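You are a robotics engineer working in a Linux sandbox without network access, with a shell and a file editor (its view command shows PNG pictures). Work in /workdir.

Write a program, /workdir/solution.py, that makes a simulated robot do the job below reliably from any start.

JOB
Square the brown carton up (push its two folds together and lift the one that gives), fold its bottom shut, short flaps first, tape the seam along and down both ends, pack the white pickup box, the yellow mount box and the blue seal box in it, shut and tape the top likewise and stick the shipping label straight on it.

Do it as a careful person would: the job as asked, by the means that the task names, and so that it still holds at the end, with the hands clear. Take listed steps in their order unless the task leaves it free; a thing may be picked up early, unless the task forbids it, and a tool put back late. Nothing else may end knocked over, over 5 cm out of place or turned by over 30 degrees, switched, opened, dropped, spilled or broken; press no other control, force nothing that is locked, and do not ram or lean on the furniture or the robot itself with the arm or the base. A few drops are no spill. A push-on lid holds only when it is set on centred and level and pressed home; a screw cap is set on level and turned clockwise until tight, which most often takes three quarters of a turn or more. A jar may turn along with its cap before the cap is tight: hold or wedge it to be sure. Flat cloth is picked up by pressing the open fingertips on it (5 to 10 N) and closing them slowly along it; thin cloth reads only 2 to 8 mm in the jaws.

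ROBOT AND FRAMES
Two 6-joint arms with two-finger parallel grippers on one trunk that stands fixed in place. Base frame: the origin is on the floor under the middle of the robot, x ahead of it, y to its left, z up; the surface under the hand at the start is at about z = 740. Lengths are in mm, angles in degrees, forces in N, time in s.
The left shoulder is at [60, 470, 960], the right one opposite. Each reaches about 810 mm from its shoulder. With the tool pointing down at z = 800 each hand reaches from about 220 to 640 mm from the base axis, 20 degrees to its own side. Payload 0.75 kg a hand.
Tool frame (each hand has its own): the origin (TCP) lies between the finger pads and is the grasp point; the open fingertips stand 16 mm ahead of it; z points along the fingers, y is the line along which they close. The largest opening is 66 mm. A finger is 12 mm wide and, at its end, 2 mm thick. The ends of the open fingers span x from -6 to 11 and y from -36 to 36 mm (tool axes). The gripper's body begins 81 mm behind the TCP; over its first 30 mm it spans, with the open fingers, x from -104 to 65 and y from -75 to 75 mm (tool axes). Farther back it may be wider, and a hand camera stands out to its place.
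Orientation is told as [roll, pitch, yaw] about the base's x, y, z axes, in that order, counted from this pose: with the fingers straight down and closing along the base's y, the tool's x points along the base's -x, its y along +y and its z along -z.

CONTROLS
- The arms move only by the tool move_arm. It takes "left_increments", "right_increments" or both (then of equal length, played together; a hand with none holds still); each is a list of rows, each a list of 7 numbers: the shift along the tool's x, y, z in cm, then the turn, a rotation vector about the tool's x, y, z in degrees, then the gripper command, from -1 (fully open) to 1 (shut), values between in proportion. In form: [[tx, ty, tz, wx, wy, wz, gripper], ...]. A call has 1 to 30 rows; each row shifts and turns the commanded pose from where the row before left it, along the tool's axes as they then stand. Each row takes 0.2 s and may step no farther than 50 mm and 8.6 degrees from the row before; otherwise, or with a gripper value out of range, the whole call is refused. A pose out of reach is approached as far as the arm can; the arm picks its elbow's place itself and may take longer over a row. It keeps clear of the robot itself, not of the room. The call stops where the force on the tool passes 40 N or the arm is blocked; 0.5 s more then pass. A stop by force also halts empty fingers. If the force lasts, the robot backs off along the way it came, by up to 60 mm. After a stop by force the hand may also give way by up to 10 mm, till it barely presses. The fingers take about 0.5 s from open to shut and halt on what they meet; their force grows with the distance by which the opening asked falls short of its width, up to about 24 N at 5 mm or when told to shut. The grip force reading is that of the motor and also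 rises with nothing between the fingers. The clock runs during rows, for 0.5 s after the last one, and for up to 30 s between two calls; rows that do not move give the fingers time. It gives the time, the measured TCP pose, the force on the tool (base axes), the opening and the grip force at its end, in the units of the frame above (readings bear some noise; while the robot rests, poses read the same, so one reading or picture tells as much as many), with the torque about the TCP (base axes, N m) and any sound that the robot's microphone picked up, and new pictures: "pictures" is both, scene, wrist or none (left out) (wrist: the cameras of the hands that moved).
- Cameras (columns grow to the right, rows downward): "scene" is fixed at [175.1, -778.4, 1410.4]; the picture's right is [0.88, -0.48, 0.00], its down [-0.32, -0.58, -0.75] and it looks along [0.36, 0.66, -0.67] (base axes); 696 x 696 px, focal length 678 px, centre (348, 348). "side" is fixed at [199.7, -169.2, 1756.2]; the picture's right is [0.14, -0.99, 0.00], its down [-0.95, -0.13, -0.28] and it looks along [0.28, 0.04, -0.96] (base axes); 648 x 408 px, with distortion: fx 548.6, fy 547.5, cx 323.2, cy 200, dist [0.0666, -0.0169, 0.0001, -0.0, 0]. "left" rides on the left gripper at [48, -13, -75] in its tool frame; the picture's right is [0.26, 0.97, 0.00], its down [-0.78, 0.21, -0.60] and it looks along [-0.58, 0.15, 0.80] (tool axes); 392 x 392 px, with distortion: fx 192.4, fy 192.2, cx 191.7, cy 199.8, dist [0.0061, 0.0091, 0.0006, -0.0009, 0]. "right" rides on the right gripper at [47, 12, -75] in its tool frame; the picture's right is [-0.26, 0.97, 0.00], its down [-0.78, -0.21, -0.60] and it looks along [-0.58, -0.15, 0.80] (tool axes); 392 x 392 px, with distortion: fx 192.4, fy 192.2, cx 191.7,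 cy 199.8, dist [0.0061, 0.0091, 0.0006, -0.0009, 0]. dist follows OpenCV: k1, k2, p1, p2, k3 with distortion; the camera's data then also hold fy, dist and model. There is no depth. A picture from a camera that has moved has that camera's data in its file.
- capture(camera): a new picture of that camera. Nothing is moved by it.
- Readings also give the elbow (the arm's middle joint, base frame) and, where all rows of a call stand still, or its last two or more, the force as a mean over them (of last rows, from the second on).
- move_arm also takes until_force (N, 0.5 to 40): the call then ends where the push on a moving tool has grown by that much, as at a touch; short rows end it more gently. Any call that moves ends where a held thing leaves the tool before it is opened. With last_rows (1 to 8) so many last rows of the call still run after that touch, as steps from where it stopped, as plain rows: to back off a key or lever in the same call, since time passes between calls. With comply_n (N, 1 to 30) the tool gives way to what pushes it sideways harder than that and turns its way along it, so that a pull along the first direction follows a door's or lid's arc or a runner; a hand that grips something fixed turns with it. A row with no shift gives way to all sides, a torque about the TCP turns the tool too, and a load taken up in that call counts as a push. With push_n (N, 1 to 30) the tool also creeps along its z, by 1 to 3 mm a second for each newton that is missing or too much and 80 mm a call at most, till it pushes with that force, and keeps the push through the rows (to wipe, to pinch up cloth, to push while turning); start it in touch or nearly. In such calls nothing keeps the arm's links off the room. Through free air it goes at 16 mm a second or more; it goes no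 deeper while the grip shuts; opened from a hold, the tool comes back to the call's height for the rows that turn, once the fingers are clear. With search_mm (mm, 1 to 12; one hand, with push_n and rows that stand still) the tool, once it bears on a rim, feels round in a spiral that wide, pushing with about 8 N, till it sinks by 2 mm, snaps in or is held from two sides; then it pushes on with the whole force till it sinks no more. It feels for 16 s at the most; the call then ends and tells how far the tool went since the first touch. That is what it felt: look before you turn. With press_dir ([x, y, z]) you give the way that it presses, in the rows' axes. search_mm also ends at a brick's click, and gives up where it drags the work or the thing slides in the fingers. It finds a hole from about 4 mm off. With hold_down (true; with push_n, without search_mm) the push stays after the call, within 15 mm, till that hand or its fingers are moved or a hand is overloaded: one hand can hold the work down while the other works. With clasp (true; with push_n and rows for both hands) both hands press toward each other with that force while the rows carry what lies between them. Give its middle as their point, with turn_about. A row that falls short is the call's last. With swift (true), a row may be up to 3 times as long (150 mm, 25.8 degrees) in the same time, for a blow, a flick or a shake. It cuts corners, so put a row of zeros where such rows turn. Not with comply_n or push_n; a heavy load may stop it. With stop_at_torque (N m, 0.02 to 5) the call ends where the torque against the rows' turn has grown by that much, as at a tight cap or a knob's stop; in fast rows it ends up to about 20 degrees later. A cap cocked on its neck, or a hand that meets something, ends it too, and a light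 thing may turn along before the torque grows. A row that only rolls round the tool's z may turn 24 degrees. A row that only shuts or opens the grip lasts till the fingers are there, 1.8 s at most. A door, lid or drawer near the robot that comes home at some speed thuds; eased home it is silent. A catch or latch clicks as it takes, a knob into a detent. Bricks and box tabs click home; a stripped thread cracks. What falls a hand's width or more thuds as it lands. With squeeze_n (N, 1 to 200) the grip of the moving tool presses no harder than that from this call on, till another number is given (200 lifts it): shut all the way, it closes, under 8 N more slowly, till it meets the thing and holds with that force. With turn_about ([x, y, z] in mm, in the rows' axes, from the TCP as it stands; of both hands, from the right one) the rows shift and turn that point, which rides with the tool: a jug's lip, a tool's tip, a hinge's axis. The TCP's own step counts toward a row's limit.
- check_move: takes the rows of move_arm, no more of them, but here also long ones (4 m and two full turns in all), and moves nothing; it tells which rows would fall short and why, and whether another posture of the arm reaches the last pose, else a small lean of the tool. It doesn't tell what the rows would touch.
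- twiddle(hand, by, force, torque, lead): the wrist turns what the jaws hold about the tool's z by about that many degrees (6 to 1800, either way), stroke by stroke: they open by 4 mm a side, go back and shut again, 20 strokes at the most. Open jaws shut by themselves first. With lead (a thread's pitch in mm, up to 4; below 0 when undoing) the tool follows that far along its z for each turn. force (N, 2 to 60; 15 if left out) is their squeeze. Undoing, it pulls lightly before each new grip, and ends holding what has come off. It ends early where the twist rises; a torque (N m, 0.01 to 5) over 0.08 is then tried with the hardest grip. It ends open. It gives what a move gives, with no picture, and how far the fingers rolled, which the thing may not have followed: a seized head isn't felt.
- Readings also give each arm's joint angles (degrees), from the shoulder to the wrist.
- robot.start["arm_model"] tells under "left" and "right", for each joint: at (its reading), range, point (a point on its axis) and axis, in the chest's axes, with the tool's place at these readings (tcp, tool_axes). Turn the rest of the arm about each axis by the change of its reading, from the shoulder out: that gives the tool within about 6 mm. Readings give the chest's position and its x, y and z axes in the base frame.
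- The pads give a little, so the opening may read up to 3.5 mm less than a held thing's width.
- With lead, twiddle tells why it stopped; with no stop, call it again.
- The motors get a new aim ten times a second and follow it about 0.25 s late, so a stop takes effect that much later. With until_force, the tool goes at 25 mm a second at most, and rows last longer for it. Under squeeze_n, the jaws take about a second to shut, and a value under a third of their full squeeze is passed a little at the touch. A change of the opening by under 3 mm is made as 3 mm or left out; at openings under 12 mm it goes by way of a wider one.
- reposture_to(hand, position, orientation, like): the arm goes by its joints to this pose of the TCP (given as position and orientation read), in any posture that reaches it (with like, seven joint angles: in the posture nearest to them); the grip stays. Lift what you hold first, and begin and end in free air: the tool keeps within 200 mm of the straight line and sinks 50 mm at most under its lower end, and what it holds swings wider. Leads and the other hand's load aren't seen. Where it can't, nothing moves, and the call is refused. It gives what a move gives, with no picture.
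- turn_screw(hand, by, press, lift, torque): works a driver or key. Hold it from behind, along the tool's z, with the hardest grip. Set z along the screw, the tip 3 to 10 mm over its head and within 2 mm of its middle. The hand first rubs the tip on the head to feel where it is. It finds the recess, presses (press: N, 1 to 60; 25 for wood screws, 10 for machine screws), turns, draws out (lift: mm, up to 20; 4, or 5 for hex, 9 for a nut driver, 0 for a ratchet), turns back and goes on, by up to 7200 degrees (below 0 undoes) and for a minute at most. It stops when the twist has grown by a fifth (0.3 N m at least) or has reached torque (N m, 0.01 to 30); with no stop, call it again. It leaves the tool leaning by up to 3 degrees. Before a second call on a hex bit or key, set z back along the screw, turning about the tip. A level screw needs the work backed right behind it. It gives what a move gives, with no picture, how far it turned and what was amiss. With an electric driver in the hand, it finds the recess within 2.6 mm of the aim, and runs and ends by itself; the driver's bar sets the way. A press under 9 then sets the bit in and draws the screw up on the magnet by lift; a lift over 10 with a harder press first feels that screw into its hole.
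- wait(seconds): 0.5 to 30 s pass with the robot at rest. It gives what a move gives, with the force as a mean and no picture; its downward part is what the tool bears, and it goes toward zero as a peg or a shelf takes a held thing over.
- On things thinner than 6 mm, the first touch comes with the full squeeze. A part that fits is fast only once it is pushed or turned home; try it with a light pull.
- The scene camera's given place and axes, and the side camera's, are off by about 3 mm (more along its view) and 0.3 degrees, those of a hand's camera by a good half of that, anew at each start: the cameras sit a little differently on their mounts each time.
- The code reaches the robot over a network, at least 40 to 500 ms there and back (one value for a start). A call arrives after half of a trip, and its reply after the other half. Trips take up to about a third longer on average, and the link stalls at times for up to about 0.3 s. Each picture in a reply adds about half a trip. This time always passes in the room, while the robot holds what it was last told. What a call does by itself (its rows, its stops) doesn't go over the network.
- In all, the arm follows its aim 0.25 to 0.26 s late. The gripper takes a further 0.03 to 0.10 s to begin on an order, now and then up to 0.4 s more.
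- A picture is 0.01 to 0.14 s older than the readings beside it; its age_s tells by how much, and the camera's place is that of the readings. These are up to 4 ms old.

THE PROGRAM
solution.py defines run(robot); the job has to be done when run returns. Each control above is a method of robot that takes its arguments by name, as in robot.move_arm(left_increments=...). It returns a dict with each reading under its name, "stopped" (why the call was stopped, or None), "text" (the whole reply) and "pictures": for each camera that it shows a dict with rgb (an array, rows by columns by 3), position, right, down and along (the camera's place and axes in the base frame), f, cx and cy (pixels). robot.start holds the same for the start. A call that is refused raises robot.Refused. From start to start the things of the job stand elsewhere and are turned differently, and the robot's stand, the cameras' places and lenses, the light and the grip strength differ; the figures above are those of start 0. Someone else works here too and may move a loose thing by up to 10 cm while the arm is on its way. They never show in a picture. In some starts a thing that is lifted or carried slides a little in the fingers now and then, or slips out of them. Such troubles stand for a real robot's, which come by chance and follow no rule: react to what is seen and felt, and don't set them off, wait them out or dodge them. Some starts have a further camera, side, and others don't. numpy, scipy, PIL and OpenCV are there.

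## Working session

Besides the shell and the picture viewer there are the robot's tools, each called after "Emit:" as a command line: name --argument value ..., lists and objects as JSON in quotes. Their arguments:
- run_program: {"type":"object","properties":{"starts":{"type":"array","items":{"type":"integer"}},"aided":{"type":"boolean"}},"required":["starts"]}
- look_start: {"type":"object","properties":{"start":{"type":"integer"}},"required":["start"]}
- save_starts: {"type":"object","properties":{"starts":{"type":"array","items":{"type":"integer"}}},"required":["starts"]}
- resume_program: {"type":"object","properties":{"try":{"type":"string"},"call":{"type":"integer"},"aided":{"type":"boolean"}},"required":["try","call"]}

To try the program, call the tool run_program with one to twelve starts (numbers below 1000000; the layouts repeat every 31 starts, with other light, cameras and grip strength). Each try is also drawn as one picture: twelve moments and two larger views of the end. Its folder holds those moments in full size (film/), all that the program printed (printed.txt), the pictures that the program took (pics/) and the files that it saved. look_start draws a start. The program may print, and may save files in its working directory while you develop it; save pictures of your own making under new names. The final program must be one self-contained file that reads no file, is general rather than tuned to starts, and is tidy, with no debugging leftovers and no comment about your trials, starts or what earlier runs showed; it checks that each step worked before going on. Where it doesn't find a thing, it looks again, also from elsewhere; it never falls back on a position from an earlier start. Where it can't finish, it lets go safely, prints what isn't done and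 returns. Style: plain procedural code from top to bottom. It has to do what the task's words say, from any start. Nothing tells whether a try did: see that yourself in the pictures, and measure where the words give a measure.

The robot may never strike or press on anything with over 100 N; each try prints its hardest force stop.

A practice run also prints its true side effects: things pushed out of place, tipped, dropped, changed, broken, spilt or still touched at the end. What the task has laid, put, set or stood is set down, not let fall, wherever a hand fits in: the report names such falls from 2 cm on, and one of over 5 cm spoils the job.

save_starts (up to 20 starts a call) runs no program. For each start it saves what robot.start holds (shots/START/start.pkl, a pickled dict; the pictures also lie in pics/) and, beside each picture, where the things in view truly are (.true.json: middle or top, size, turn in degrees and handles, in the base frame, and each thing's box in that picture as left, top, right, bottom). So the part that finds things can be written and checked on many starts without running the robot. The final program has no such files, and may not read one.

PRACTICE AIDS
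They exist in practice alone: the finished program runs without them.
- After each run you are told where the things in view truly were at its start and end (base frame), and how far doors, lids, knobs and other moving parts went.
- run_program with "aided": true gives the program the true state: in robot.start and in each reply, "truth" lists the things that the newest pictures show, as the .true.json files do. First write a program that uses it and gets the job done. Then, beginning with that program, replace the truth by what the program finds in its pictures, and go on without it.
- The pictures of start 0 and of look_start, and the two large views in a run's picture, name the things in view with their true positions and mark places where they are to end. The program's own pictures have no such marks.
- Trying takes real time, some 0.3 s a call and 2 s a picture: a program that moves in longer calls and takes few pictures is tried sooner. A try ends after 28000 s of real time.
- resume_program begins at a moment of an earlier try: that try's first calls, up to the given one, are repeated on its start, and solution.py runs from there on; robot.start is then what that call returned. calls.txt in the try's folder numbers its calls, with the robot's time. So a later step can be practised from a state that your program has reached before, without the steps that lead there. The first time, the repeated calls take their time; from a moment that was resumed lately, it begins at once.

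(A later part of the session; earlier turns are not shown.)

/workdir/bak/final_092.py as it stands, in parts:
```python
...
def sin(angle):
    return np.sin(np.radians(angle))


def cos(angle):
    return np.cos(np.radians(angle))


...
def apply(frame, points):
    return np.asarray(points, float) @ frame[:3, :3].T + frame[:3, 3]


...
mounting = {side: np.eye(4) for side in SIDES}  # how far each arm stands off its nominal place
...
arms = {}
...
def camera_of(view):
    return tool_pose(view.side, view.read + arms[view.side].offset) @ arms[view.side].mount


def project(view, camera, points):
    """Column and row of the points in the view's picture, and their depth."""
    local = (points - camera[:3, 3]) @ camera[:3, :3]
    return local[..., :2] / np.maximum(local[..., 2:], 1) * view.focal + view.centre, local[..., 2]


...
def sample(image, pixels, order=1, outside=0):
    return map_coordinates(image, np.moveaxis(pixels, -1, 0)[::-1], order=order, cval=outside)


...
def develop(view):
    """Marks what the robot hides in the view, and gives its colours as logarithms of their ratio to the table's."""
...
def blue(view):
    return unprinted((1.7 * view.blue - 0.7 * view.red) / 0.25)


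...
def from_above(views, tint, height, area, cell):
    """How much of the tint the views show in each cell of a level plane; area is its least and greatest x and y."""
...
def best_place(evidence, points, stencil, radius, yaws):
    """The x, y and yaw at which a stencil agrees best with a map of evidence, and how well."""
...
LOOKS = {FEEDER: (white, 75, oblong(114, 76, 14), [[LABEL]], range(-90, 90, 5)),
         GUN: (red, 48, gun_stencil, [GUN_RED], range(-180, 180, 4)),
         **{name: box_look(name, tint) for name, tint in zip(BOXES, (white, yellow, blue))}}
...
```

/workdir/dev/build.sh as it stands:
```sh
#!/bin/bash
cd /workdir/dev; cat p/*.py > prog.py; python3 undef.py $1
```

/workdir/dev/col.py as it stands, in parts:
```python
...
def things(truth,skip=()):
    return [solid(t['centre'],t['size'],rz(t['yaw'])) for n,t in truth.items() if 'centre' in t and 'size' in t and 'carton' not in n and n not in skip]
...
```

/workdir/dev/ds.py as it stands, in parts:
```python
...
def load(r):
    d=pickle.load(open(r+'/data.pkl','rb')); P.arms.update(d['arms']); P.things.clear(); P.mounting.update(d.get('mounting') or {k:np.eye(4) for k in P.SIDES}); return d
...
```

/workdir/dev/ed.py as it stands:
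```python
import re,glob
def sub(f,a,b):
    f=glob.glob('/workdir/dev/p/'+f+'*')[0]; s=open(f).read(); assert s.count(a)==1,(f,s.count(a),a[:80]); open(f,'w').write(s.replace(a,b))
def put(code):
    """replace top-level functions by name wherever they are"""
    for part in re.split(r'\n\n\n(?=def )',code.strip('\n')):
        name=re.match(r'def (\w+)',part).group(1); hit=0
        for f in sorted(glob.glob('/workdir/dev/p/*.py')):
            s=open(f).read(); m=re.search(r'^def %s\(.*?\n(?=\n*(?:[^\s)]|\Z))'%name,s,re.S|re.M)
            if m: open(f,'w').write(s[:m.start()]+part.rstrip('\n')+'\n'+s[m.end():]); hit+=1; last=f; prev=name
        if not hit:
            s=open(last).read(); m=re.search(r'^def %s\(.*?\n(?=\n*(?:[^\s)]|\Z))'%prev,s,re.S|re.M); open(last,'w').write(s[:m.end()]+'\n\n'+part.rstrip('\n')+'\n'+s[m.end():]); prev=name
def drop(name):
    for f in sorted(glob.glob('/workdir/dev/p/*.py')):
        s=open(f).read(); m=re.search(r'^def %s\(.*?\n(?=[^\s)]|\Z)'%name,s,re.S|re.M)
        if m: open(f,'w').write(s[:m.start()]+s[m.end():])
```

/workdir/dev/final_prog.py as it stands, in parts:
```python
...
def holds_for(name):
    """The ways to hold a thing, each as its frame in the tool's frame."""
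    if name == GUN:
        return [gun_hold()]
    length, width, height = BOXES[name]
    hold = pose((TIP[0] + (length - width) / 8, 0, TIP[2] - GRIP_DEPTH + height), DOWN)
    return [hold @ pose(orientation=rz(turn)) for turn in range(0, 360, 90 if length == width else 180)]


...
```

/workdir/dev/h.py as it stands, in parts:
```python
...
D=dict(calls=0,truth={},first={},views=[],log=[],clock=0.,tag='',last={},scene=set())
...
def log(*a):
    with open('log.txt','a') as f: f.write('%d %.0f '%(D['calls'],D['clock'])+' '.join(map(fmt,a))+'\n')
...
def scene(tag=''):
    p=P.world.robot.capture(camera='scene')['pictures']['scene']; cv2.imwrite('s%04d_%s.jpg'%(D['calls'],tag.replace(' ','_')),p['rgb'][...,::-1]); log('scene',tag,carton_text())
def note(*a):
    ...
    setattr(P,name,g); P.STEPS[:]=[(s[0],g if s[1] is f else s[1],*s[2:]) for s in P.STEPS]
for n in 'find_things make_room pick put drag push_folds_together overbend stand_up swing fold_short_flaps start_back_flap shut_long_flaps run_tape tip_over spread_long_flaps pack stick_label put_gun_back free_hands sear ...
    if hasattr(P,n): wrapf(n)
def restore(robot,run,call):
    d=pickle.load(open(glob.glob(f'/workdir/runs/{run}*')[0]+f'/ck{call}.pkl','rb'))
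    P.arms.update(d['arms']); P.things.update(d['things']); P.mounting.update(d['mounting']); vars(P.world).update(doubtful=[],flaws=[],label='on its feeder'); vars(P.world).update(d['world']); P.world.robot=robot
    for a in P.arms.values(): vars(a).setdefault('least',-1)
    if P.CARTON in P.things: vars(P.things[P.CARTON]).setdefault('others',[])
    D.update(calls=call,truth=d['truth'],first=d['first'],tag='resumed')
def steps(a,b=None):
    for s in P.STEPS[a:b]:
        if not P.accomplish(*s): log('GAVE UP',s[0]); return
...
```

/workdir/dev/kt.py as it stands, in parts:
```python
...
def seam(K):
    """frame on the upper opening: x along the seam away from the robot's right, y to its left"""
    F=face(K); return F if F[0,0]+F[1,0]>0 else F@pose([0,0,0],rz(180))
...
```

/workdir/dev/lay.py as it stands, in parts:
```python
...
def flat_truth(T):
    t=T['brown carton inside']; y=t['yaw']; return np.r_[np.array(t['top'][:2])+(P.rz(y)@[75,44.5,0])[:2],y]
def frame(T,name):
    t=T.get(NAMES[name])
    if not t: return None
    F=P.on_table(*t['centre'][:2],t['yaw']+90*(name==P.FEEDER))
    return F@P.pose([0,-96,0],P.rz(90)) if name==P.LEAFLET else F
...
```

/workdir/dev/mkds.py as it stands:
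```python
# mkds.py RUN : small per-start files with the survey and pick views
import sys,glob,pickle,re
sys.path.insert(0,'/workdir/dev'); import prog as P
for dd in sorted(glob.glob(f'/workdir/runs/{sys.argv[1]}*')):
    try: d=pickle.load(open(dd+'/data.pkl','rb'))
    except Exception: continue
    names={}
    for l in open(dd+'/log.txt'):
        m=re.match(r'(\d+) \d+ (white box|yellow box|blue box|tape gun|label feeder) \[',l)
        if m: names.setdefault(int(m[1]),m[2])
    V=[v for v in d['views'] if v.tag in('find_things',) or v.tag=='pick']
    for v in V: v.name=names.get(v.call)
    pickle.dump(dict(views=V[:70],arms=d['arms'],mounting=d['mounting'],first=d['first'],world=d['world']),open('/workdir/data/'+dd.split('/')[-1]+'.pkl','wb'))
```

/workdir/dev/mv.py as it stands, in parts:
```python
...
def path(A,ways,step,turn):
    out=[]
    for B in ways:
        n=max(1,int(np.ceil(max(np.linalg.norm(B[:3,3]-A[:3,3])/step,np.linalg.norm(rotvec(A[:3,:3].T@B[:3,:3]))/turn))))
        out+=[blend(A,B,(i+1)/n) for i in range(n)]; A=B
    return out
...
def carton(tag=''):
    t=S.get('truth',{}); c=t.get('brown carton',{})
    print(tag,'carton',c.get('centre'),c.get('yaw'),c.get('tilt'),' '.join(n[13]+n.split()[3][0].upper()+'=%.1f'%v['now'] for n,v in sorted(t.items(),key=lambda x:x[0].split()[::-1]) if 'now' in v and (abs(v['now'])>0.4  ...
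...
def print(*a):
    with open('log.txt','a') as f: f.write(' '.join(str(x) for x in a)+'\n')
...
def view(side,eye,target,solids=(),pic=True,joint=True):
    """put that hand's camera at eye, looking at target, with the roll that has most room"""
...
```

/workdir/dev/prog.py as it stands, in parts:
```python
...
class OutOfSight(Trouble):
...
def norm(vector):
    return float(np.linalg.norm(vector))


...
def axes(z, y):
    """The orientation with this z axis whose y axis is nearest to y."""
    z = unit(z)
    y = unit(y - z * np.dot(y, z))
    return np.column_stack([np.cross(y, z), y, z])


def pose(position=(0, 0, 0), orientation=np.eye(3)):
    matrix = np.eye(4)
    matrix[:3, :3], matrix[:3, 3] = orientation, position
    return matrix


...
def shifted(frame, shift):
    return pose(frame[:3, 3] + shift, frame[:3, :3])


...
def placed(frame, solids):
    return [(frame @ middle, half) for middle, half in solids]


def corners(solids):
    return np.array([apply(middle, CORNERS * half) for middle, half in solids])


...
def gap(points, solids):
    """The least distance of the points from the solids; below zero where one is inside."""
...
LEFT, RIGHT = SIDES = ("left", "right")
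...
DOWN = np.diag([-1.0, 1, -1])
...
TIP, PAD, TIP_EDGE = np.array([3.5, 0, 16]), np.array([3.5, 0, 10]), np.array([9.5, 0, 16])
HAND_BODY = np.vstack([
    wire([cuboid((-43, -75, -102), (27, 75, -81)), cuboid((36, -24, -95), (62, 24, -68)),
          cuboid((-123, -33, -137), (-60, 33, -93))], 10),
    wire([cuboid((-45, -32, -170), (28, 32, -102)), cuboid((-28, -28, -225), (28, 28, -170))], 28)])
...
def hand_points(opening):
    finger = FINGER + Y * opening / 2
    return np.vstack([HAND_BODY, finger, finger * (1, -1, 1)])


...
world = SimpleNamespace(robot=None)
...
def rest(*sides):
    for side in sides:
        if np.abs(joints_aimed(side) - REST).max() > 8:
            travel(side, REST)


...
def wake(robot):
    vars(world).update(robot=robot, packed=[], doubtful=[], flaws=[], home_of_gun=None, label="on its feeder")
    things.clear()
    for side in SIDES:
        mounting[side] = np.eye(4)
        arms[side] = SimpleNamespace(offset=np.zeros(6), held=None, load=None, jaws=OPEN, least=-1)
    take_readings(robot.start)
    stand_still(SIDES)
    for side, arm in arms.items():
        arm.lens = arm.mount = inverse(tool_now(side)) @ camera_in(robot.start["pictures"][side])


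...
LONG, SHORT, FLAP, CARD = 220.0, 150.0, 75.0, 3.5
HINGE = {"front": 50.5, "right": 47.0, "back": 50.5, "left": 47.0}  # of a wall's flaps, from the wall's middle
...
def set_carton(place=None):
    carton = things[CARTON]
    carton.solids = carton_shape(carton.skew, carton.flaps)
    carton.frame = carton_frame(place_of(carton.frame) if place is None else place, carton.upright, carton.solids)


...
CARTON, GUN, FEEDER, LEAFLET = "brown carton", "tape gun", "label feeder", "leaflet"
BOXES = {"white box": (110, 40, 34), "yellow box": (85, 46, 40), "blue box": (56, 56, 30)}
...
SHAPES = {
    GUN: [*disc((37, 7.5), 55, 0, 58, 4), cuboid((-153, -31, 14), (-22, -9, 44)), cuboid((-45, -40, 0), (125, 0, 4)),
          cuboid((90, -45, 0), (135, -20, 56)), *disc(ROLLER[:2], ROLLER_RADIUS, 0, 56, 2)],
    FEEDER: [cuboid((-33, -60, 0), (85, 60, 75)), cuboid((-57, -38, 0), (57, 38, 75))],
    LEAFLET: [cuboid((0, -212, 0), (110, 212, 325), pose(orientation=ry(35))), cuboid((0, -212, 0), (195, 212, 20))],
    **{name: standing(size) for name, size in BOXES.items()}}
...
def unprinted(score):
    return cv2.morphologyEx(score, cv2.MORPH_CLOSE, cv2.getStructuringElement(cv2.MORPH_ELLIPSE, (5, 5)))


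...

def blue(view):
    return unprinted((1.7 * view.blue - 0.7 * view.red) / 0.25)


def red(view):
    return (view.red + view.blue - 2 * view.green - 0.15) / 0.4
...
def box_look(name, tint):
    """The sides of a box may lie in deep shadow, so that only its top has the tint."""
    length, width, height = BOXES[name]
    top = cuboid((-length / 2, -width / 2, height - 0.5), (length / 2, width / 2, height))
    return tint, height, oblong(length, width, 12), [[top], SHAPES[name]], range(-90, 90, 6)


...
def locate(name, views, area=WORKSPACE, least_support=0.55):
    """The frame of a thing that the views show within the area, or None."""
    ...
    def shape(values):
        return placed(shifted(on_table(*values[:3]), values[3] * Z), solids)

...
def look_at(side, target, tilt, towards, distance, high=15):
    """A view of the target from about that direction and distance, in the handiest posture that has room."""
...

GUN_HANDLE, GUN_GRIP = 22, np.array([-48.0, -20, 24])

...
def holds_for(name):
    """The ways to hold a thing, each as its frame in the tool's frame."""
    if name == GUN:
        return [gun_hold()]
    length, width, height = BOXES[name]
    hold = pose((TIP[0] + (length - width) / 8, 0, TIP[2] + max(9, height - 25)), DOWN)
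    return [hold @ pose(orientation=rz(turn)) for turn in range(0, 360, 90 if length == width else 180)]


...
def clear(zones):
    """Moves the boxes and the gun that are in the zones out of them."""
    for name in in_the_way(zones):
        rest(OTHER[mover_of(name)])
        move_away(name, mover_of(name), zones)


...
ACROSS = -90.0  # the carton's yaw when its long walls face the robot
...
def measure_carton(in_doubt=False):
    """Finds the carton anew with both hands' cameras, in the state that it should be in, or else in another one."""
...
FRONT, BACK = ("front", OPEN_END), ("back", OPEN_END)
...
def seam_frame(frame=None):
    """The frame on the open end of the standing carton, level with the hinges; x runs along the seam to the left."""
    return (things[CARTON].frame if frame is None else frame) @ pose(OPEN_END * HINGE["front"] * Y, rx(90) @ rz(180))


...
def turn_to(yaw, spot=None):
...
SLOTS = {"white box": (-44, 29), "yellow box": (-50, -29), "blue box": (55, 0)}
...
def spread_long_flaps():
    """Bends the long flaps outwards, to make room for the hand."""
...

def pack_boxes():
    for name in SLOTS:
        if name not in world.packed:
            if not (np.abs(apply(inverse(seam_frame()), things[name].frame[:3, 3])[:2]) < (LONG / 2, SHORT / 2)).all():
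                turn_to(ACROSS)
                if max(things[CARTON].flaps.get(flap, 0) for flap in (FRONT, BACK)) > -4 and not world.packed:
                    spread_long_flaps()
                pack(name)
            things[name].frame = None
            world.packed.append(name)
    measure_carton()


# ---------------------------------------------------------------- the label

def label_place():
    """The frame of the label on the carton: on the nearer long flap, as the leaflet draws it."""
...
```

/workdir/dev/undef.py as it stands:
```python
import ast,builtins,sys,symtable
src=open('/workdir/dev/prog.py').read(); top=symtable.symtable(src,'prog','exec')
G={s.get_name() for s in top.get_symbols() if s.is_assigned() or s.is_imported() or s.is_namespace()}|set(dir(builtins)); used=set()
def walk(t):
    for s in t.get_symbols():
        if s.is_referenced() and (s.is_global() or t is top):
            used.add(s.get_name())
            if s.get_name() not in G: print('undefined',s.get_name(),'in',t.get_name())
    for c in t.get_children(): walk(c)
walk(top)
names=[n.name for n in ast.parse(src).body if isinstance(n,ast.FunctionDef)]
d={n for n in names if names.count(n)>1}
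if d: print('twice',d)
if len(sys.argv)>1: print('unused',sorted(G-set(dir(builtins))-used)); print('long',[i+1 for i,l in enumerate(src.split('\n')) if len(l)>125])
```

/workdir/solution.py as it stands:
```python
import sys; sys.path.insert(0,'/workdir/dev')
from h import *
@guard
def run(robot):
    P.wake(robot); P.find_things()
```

```bash
cd /workdir; cp bak/final_092.py solution.py; python3 dev/mkds.py 093; dev/l 093_start36 "blue|SAY|ERROR|search" 20 | cut -c1-120
cat > dev/t_blue.py <<'E'
import os; os.environ['OMP_NUM_THREADS']=os.environ['OPENBLAS_NUM_THREADS']='1'
import sys,glob,pickle,time,numpy as np,cv2
sys.path.insert(0,'/workdir/dev'); import prog as P, lay
np.set_printoptions(suppress=True,precision=2,linewidth=200)
out=[]; S=[]
for f in sorted(glob.glob('/workdir/data/*.pkl')):
    d=pickle.load(open(f,'rb')); P.arms.update(d['arms']); P.mounting.update(d['mounting']); T=lay.frame(d['first'],'blue box')
    V=[P.develop(v) for v in d['views'] if v.tag=='find_things'][:24]
    ev,pts=P.from_above(V,P.blue,P.TABLE+30,(T[:2,3]-90,T[:2,3]+90),3); g,m=P.best_place(ev,pts,P.LOOKS['blue box'][2],80,range(0,90,6))
    out.append((round(m,2),f.split('/')[-1][:-4].replace('start','')))
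    for v in V:
        gr=np.array([(x,y,30) for x in np.arange(-22,23,4) for y in np.arange(-22,23,4)]); px,dep=P.project(v,P.camera_of(v),P.apply(T,gr))
        ring=np.array([(55*P.cos(a),55*P.sin(a),0) for a in range(0,360,10)]); px2,_=P.project(v,P.camera_of(v),P.apply(T,ring))
        ok=(P.sample(v.hidden,px,0,1)==0)&(dep>20); ok2=P.sample(v.hidden,px2,0,1)==0
        if ok.mean()>.8 and ok2.mean()>.5:
            c=np.stack([P.sample(v.colour[...,k],px[ok]) for k in range(3)],1); c=c[np.argsort(c[:,0])[:len(c)//2]].mean(0)
            t=np.median(np.stack([P.sample(v.colour[...,k],px2[ok2]) for k in range(3)],1),0); sc=np.sort(P.sample(P.blue(v),px[ok]))
            S.append((out[-1][1],v.call,c,t,np.median(sc),np.median(P.sample(P.blue(v),px2[ok2]))))
print(sorted(out)[:14]); pickle.dump(S,open('/tmp/blue.pkl','wb'))
np.set_printoptions(precision=0)
for s in S:
    if s[0] in(sorted(out)[0][1],sorted(out)[1][1]): print(*s[:4],'%.2f %.2f'%s[4:])
print(np.percentile([s[4] for s in S],[1,5,10,25,50,75,95])*100)
E
python3 dev/t_blue.py
```

```text
== 093_start36
82 161 blue box [0 0 0] 0.00 err [-341 -111 36]
82 161 >> search blue box
119 261 blue box [0 0 0] 0.00 err [-341 -111 36]
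152 313 blue box [0 0 0] 0.00 err [-341 -111 36]
152 313 ERROR [('run', 5), ('find_things', 1133), ('search', 1148)] Trouble('the blue box is not in sight')
[(np.float32(0.19), '093_36'), (np.float32(0.39), '082_12'), (np.float32(0.45), '088_23'), (np.float32(0.45), '090_23'), (np.float32(0.47), '088_15'), (np.float32(0.47), '093_100'), (np.float32(0.47), '093_106'), (np.float32(0.48), '093_105'), (np.float32(0.5), '090_17'), (np.float32(0.53), '088_5'), (np.float32(0.54), '090_14'), (np.float32(0.57), '088_25'), (np.float32(0.57), '093_108'), (np.float32(0.59), '088_18')]
082_12 5 [165. 239. 253.] [171. 209. 250.] -0.28 -0.10
082_12 17 [105. 174. 250.] [116. 148. 184.] 1.47 -0.30
082_12 38 [108. 145. 200.] [ 94. 115. 137.] 1.97 0.21
082_12 44 [140. 185. 234.] [131. 155. 185.] 1.25 0.05
082_12 51 [160. 202. 247.] [140. 165. 193.] 0.87 -0.07
082_12 83 [138. 213. 251.] [134. 176. 219.] 0.45 -0.18
093_36 17 [133. 209. 250.] [144. 185. 232.] 0.03 -0.35
093_36 51 [140. 185. 232.] [136. 165. 198.] 0.72 -0.20
093_36 64 [124. 204. 252.] [127. 178. 227.] 0.16 -0.30
093_36 82 [138. 219. 252.] [149. 200. 251.] -0.11 -0.03
[-15.  15.  32.  75. 118. 161. 203.]
```

```bash
cd /workdir/dev; cat > /tmp/e.py <<'E'
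from ed import *
put('''
def blue(view):
    bleached = np.minimum((view.green - view.red - 0.03) / 0.12, (view.colour[..., 2] - 225) / 12)
    return unprinted(np.maximum((1.7 * view.blue - 0.7 * view.red) / 0.25, np.minimum(bleached, 1.2)))
''')
E
PYTHONPATH=. python3 /tmp/e.py; ./build.sh; cd ..; python3 dev/t_blue.py; python3 - <<'E'
import pickle,numpy as np
S=pickle.load(open('/tmp/blue.pkl','rb')); np.set_printoptions(suppress=True,precision=0)
print('table',np.percentile([s[5] for s in S],[50,90,99,100])*100)
for s in sorted(S,key=lambda s:s[4]-max(s[5],0))[:8]: print(*s[:4],'%.2f %.2f'%s[4:])
E
```

```text
[(np.float32(0.44), '093_36'), (np.float32(0.45), '088_23'), (np.float32(0.46), '090_23'), (np.float32(0.47), '093_100'), (np.float32(0.47), '093_106'), (np.float32(0.48), '088_15'), (np.float32(0.5), '090_17'), (np.float32(0.5), '093_105'), (np.float32(0.51), '082_12'), (np.float32(0.54), '090_14'), (np.float32(0.55), '088_5'), (np.float32(0.57), '093_108'), (np.float32(0.59), '088_18'), (np.float32(0.59), '088_2')]
088_23 5 [163. 222. 252.] [150. 181. 215.] 0.19 -0.32
088_23 14 [108. 173. 243.] [104. 137. 170.] 1.37 -0.37
088_23 17 [120. 189. 250.] [119. 153. 186.] 1.18 -0.39
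088_23 38 [153. 188. 229.] [140. 164. 197.] 0.34 0.05
088_23 51 [175. 201. 228.] [155. 184. 217.] -0.15 -0.06
088_23 77 [168. 221. 245.] [146. 185. 221.] 0.09 -0.15
093_36 17 [133. 209. 250.] [144. 185. 232.] 0.43 -0.35
093_36 51 [140. 185. 232.] [136. 165. 198.] 0.72 -0.20
093_36 64 [124. 204. 252.] [127. 178. 227.] 0.72 -0.20
093_36 82 [138. 219. 252.] [149. 200. 251.] 0.41 -0.03
[-10.  21.  37.  76. 118. 161. 203.]
table [-31.  30.  87. 134.]
090_23 51 [175. 201. 228.] [154. 182. 216.] -0.16 -0.04
088_23 51 [175. 201. 228.] [155. 184. 217.] -0.15 -0.06
093_103 38 [126. 145. 175.] [131. 137. 144.] -0.11 -1.15
093_102 44 [224. 252. 254.] [217. 241. 254.] 0.36 0.46
093_105 44 [195. 241. 253.] [182. 217. 246.] -0.09 -0.11
088_23 77 [168. 221. 245.] [146. 185. 221.] 0.09 -0.15
090_23 77 [166. 219. 245.] [146. 183. 220.] 0.12 -0.15
090_23 5 [164. 223. 252.] [150. 182. 215.] 0.14 -0.28
```

```bash
cd /workdir; cat > dev/t_blue2.py <<'E'
import os; os.environ['OMP_NUM_THREADS']=os.environ['OPENBLAS_NUM_THREADS']='1'
import sys,glob,pickle,time,numpy as np,cv2
sys.path.insert(0,'/workdir/dev'); import prog as P, lay
np.set_printoptions(suppress=True,precision=0,linewidth=200)
N=[]; P.note=lambda *a:N.append(a)
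def old(view): return P.unprinted((1.7 * view.blue - 0.7 * view.red) / 0.25)
def local(view):
    s=P.blue(view); u=np.clip(s[::4,::4]*40+128,0,255).astype(np.uint8); bg=(cv2.medianBlur(u,45).astype(np.float32)-128)/40
    bg=np.clip(cv2.resize(bg,s.shape[::-1]),-0.35,0.6); return s-bg-0.1
T_={'old':old,'new':P.blue,'local':local}; res={k:[] for k in T_}; one={k:[] for k in T_}
for f in sorted(glob.glob('/workdir/data/*.pkl'))[int(sys.argv[1])::2]:
    d=pickle.load(open(f,'rb')); P.arms.update(d['arms']); P.mounting.update(d['mounting']); P.things.clear(); T=lay.frame(d['first'],'blue box')
    V=[P.develop(v) for v in d['views'] if v.tag=='find_things'][:24]; P.things[P.CARTON]=P.SimpleNamespace(upright=False,skew=P.FLAT,flaps={},others=[]); P.set_carton(lay.flat_truth(d['first']))
    W=[(P.develop(v),lay.frame(v.truth,'blue box')) for v in d['views'][24:] if v.name=='blue box' and lay.frame(v.truth,'blue box') is not None]
    for k,t in T_.items():
        P.LOOKS['blue box']=P.box_look('blue box',t); F=P.locate('blue box',V,least_support=0.15)
        res[k].append(-1 if F is None else -2 if P.norm((F-T)[:2,3])>18 else N[-1][2])
    P.things.clear()
    for k,t in T_.items():
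        P.LOOKS['blue box']=P.box_look('blue box',t)
        for v,T in W:
            F=P.locate('blue box',[v],(T[:2,3]-200,T[:2,3]+200)); one[k].append(-1 if F is None else -2 if P.norm((F-T)[:2,3])>18 else N[-1][2])
for k in T_: print(k,np.sort(res[k])[:6]*100,'single',len(one[k]),np.sort(one[k])[:10]*100,np.median(one[k]).round(2))
E
python3 dev/t_blue2.py 0 > /tmp/a.txt & python3 dev/t_blue2.py 1; wait; cat /tmp/a.txt
```

```text
old [112. 114. 116. 121. 127. 128.] single 75 [-100. -100.  131.  134.  137.  141.  142.  151.  152.  156.] 1.69
new [113. 114. 117. 121. 128. 131.] single 75 [-100. -100.  142.  144.  144.  145.  155.  155.  155.  156.] 1.69
local [115. 120. 121. 126. 128. 133.] single 75 [-100. -100.  144.  147.  149.  152.  155.  155.  156.  158.] 1.71
old [-100.  109.  112.  112.  117.  118.] single 92 [-200.  134.  145.  146.  152.  154.  158.  161.  162.  162.] 1.71
new [112. 112. 118. 118. 121. 122.] single 92 [-200.  146.  146.  151.  152.  154.  154.  161.  162.  162.] 1.71
local [110. 117. 119. 121. 122. 122.] single 92 [-200.  148.  151.  156.  156.  158.  159.  163.  165.  166.] 1.73
```

```bash
cd /workdir; cat > /tmp/t.py <<'E'
import os; os.environ['OMP_NUM_THREADS']=os.environ['OPENBLAS_NUM_THREADS']='1'
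import sys,glob,pickle,time,numpy as np,cv2
sys.path.insert(0,'/workdir/dev'); import prog as P, lay
np.set_printoptions(suppress=True,precision=0,linewidth=200)
N=[]; P.note=lambda *a:N.append(a); im=[]
for f in sorted(glob.glob('/workdir/data/*.pkl'))[int(sys.argv[1])::2]:
    d=pickle.load(open(f,'rb')); P.arms.update(d['arms']); P.mounting.update(d['mounting']); P.things.clear()
    for v in d['views'][24:]:
        T=lay.frame(v.truth,v.name) if v.name in P.BOXES else None
        if T is None: continue
        F=P.locate(v.name,[P.develop(v)],(T[:2,3]-200,T[:2,3]+200))
        if F is None or P.norm((F-T)[:2,3])>18:
            print(f[-15:],v.call,v.tag,v.name,None if F is None else (F-T)[:2,3]); r=v.rgb[...,::-1].copy(); p=P.project(v,P.camera_of(v),P.apply(T,[(0,0,30)]))[0][0]
            cv2.circle(r,tuple(map(int,np.clip(p,-999,999))),5,(0,0,255),2); cv2.putText(r,f[-11:-4]+' %d'%v.call,(5,380),0,.8,(0,0,255),2); cv2.imwrite('/tmp/m_%s_%d.png'%(f[-11:-4],v.call),r)
E
rm -f /tmp/m_*.png; python3 /tmp/t.py 0 > /tmp/a.txt & python3 /tmp/t.py 1; wait; cat /tmp/a.txt; python3 -c "
import glob,cv2,numpy as np
F=sorted(glob.glob('/tmp/m_*.png'))[:15]; w=np.zeros((260*((len(F)+4)//5),1300,3),np.uint8)
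for i,f in enumerate(F): w[260*(i//5):260*(i//5+1),260*(i%5):260*(i%5+1)]=cv2.resize(cv2.imread(f),(260,260))
cv2.imwrite('/tmp/a.png',w)"
```

```text
082_start10.pkl 617 pick blue box None
082_start21.pkl 112 pick yellow box None
082_start21.pkl 116 pick yellow box None
088_start22.pkl 592 pick white box None
088_start22.pkl 596 pick white box None
088_start22.pkl 599 pick white box [19. -7.]
090_start27.pkl 638 pick blue box None
090_start17.pkl 172 pick yellow box None
090_start17.pkl 219 pick blue box [-27.   6.]
```

View /tmp/a.png

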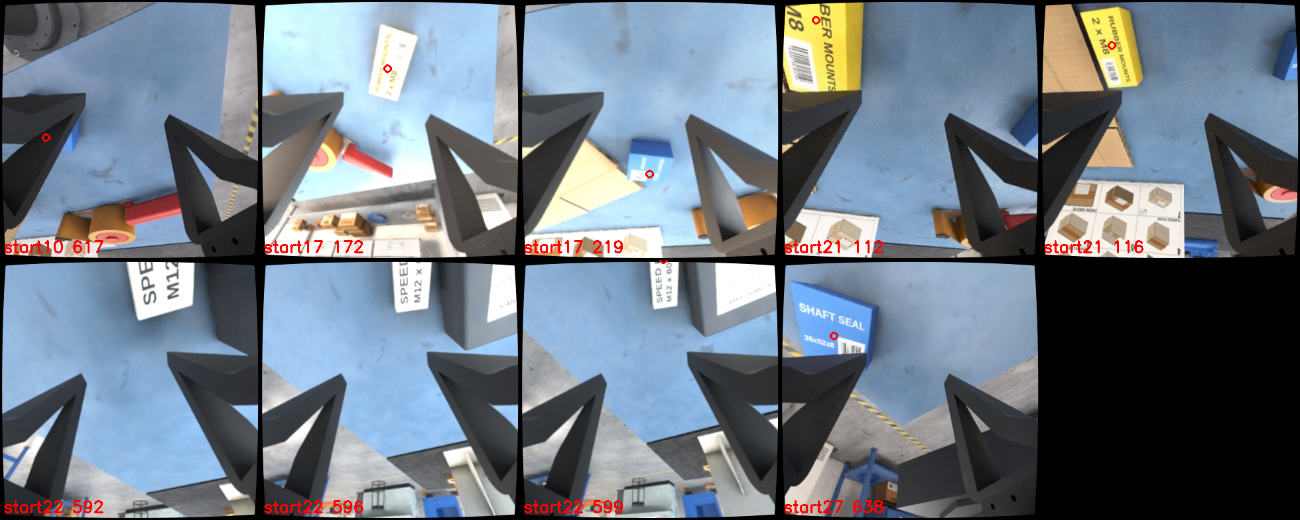

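```bash
cd /workdir/dev; cat > /tmp/t2.py <<'E'
import sys; sys.path.insert(0,'/workdir/dev')
from prog import *
things[CARTON]=SimpleNamespace(upright=True,skew=88,flaps={**{(w,1):90. for w in HINGE},FRONT:-15.,BACK:-15.},others=[]); set_carton((390,10,-90)); seam=seam_frame()
sol=placed(things[CARTON].frame,things[CARTON].solids); others=[]
for name,(x,y) in SLOTS.items():
    l,w,h=BOXES[name]
    for depth in (13,h-max(9,h-25)):
        hold=pose((TIP[0]+(l-w)/8,0,TIP[2]-depth+h),DOWN)
        o=axes((np.sign(x)*sin(8)*(name!="white box"),np.sign(y)*sin(15),-1),-np.sign(x)*Y); box=pose(orientation=o)@hold; c=corners(placed(box,SHAPES[name]))[0]; lo,hi=c.min(0),c.max(0)
        tool=seam@pose((x-(lo[0]+hi[0])/2,y-(lo[1]+hi[1])/2,-2*HINGE['front']+CARD-lo[2]),o)
        tips=apply(tool,hand_points(min(66,w+10))[len(HAND_BODY):])
        print(name,depth,'body',[round(gap(apply(shifted(tool,dz*Z),HAND_BODY),sol)) for dz in(0,30,60)],'fingers',round(gap(tips,sol)),'boxes',round(gap(tips,others)),'tip z',round(tips[:,2].min()-747))
    others+=placed(seam@pose((x,y,-97.5)),SHAPES[name])
E
python3 /tmp/t2.py; grep -h " packed " ../runs/090_start*/log.txt | grep -v scene | cut -d' ' -f4- | paste -sd' ' | cut -c1-500
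```

```text
white box 13 body [7, 14, 16] fingers 14 boxes 999 tip z 19
white box 25 body [3, 11, 15] fingers 7 boxes 999 tip z 7
yellow box 13 body [7, 11, 18] fingers 12 boxes 3 tip z 29
yellow box 25 body [5, 11, 16] fingers 8 boxes 1 tip z 17
blue box 13 body [3, 8, 9] fingers 15 boxes 24 tip z 20
blue box 21 body [1, 7, 7] fingers 12 boxes 21 tip z 12
[0 1 -7] [-0 -1 -7] [1 0 -8] [-0 1 -8] [1 -1 -7] [2 1 -7] [-0 2 -7] [1 -1 -7] [1 0 -8] [1 2 -9] [0 2 -5] [1 -2 -7] [0 -0 -6] [-1 2 -8] [1 -1 -5] [1 -0 -7] [1 2 -7] [0 -1 -7] [1 -0 -7] [1 1 -7] [2 -0 -7] [0 1 -8] [1 2 -6] [-2 0 -4] [1 0 -7] [0 2 -6] [1 -1 -6] [1 0 -7] [-1 1 -8] [1 -2 -6] [0 0 -9]
```

```bash
cd /workdir/dev; cat > /tmp/e.py <<'E'
from ed import *
sub('4_','GUN_HANDLE, GUN_GRIP =','GRIP_DEPTH = 21\nGUN_HANDLE, GUN_GRIP =')
sub('4_','TIP[2] + max(9, height - 25)), DOWN)','TIP[2] - GRIP_DEPTH + height), DOWN)')
sub('8_','''def pack_boxes():''','''def lies_inside(name):
    """Whether a look from above shows the box in the carton."""
    floor = seam_frame() @ pose(-2 * HINGE["front"] * Z)
    rest(RIGHT)
    view = look_at(LEFT, floor[:3, 3], 0, 0, 260, 8)
    spots = apply(floor, list(product(range(-105, 106, 5), range(-70, 71, 5), [40])))
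    tinted = sample(LOOKS[name][0](view) * (view.hidden == 0), project(view, camera_of(view), spots)[0]) > 0.5
    note("inside", name, 25 * tinted.sum())
    return 25 * tinted.sum() > 1200


def pack_boxes():''')
put('''
def pack_boxes():
    for name in SLOTS:
        if name not in world.packed:
            if world.packing == name and lies_inside(name):
                world.flaws.append(f"the {name} fell into the carton")
            else:
                turn_to(ACROSS)
                if max(things[CARTON].flaps.get(flap, 0) for flap in (FRONT, BACK)) > -4 and not world.packed:
                    spread_long_flaps()
                world.packing = name
                pack(name)
            things[name].frame = None
            world.packed.append(name)
    measure_carton()
''')
sub('1_0','''    vars(world).update(robot=robot, packed=[], doubtful=[], flaws=[], home_of_gun=None, label="on its feeder")''','''    vars(world).update(robot=robot, packed=[], packing=None, doubtful=[], flaws=[], home_of_gun=None,
                       label="on its feeder")''')
E
PYTHONPATH=. python3 /tmp/e.py; ./build.sh x; sed -i "s/update(doubtful=\[\],flaws=\[\],/update(doubtful=[],packing=None,flaws=[],/; s/hold_shut_carton peel_label lay_label'/hold_shut_carton peel_label lay_label lies_inside move_away slide_free'/" h.py
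cat > full_in.py <<'E'
import sys; sys.path.insert(0,'/workdir/dev')
from h import *
_pack=P.pack
def pack(name):
    _pack(name)
    try:
        if name!='yellow box':
            for n in (P.BOXES if name=='blue box' else [name]): P.lies_inside(n)
    except P.Trouble as e: log('inside failed',str(e))
P.pack=pack
@guard
def run(robot):
    D['scene']={P.CARTON,'held','packed','peeled','laid','tape'}
    P.wake(robot); steps(0); scene('end')
E
python3 dryrun.py 22 | cut -c1-150; cp full_in.py ../solution.py
```

```text
unused ['box_look', 'run', 'standing']
long []
22 ok sim 1597 cpu 22 226 [388.  10.] [ 391. -134.  -81.] [405. -15. -90.] 0 30 0 3.404228562547358
    travel right 3 [ 52.  -5. 117. -32.  -0.  91.]
    travel left 4 [ 57.  -7. 139.  25.  -1. -39.]
    roll left 5 [  5.  65.  63.  95.  80. -42.]
22 STAND stand_up/l 10 stand_up/r 9 grip/l 10 grip/r 10 swing/l 11
```

```bash
cd /workdir/dev; sed -i 's/the {name} fell into the carton/the {name} may have fallen into the carton/' p/8_pack.py; ./build.sh
```

```text
(no output)
```

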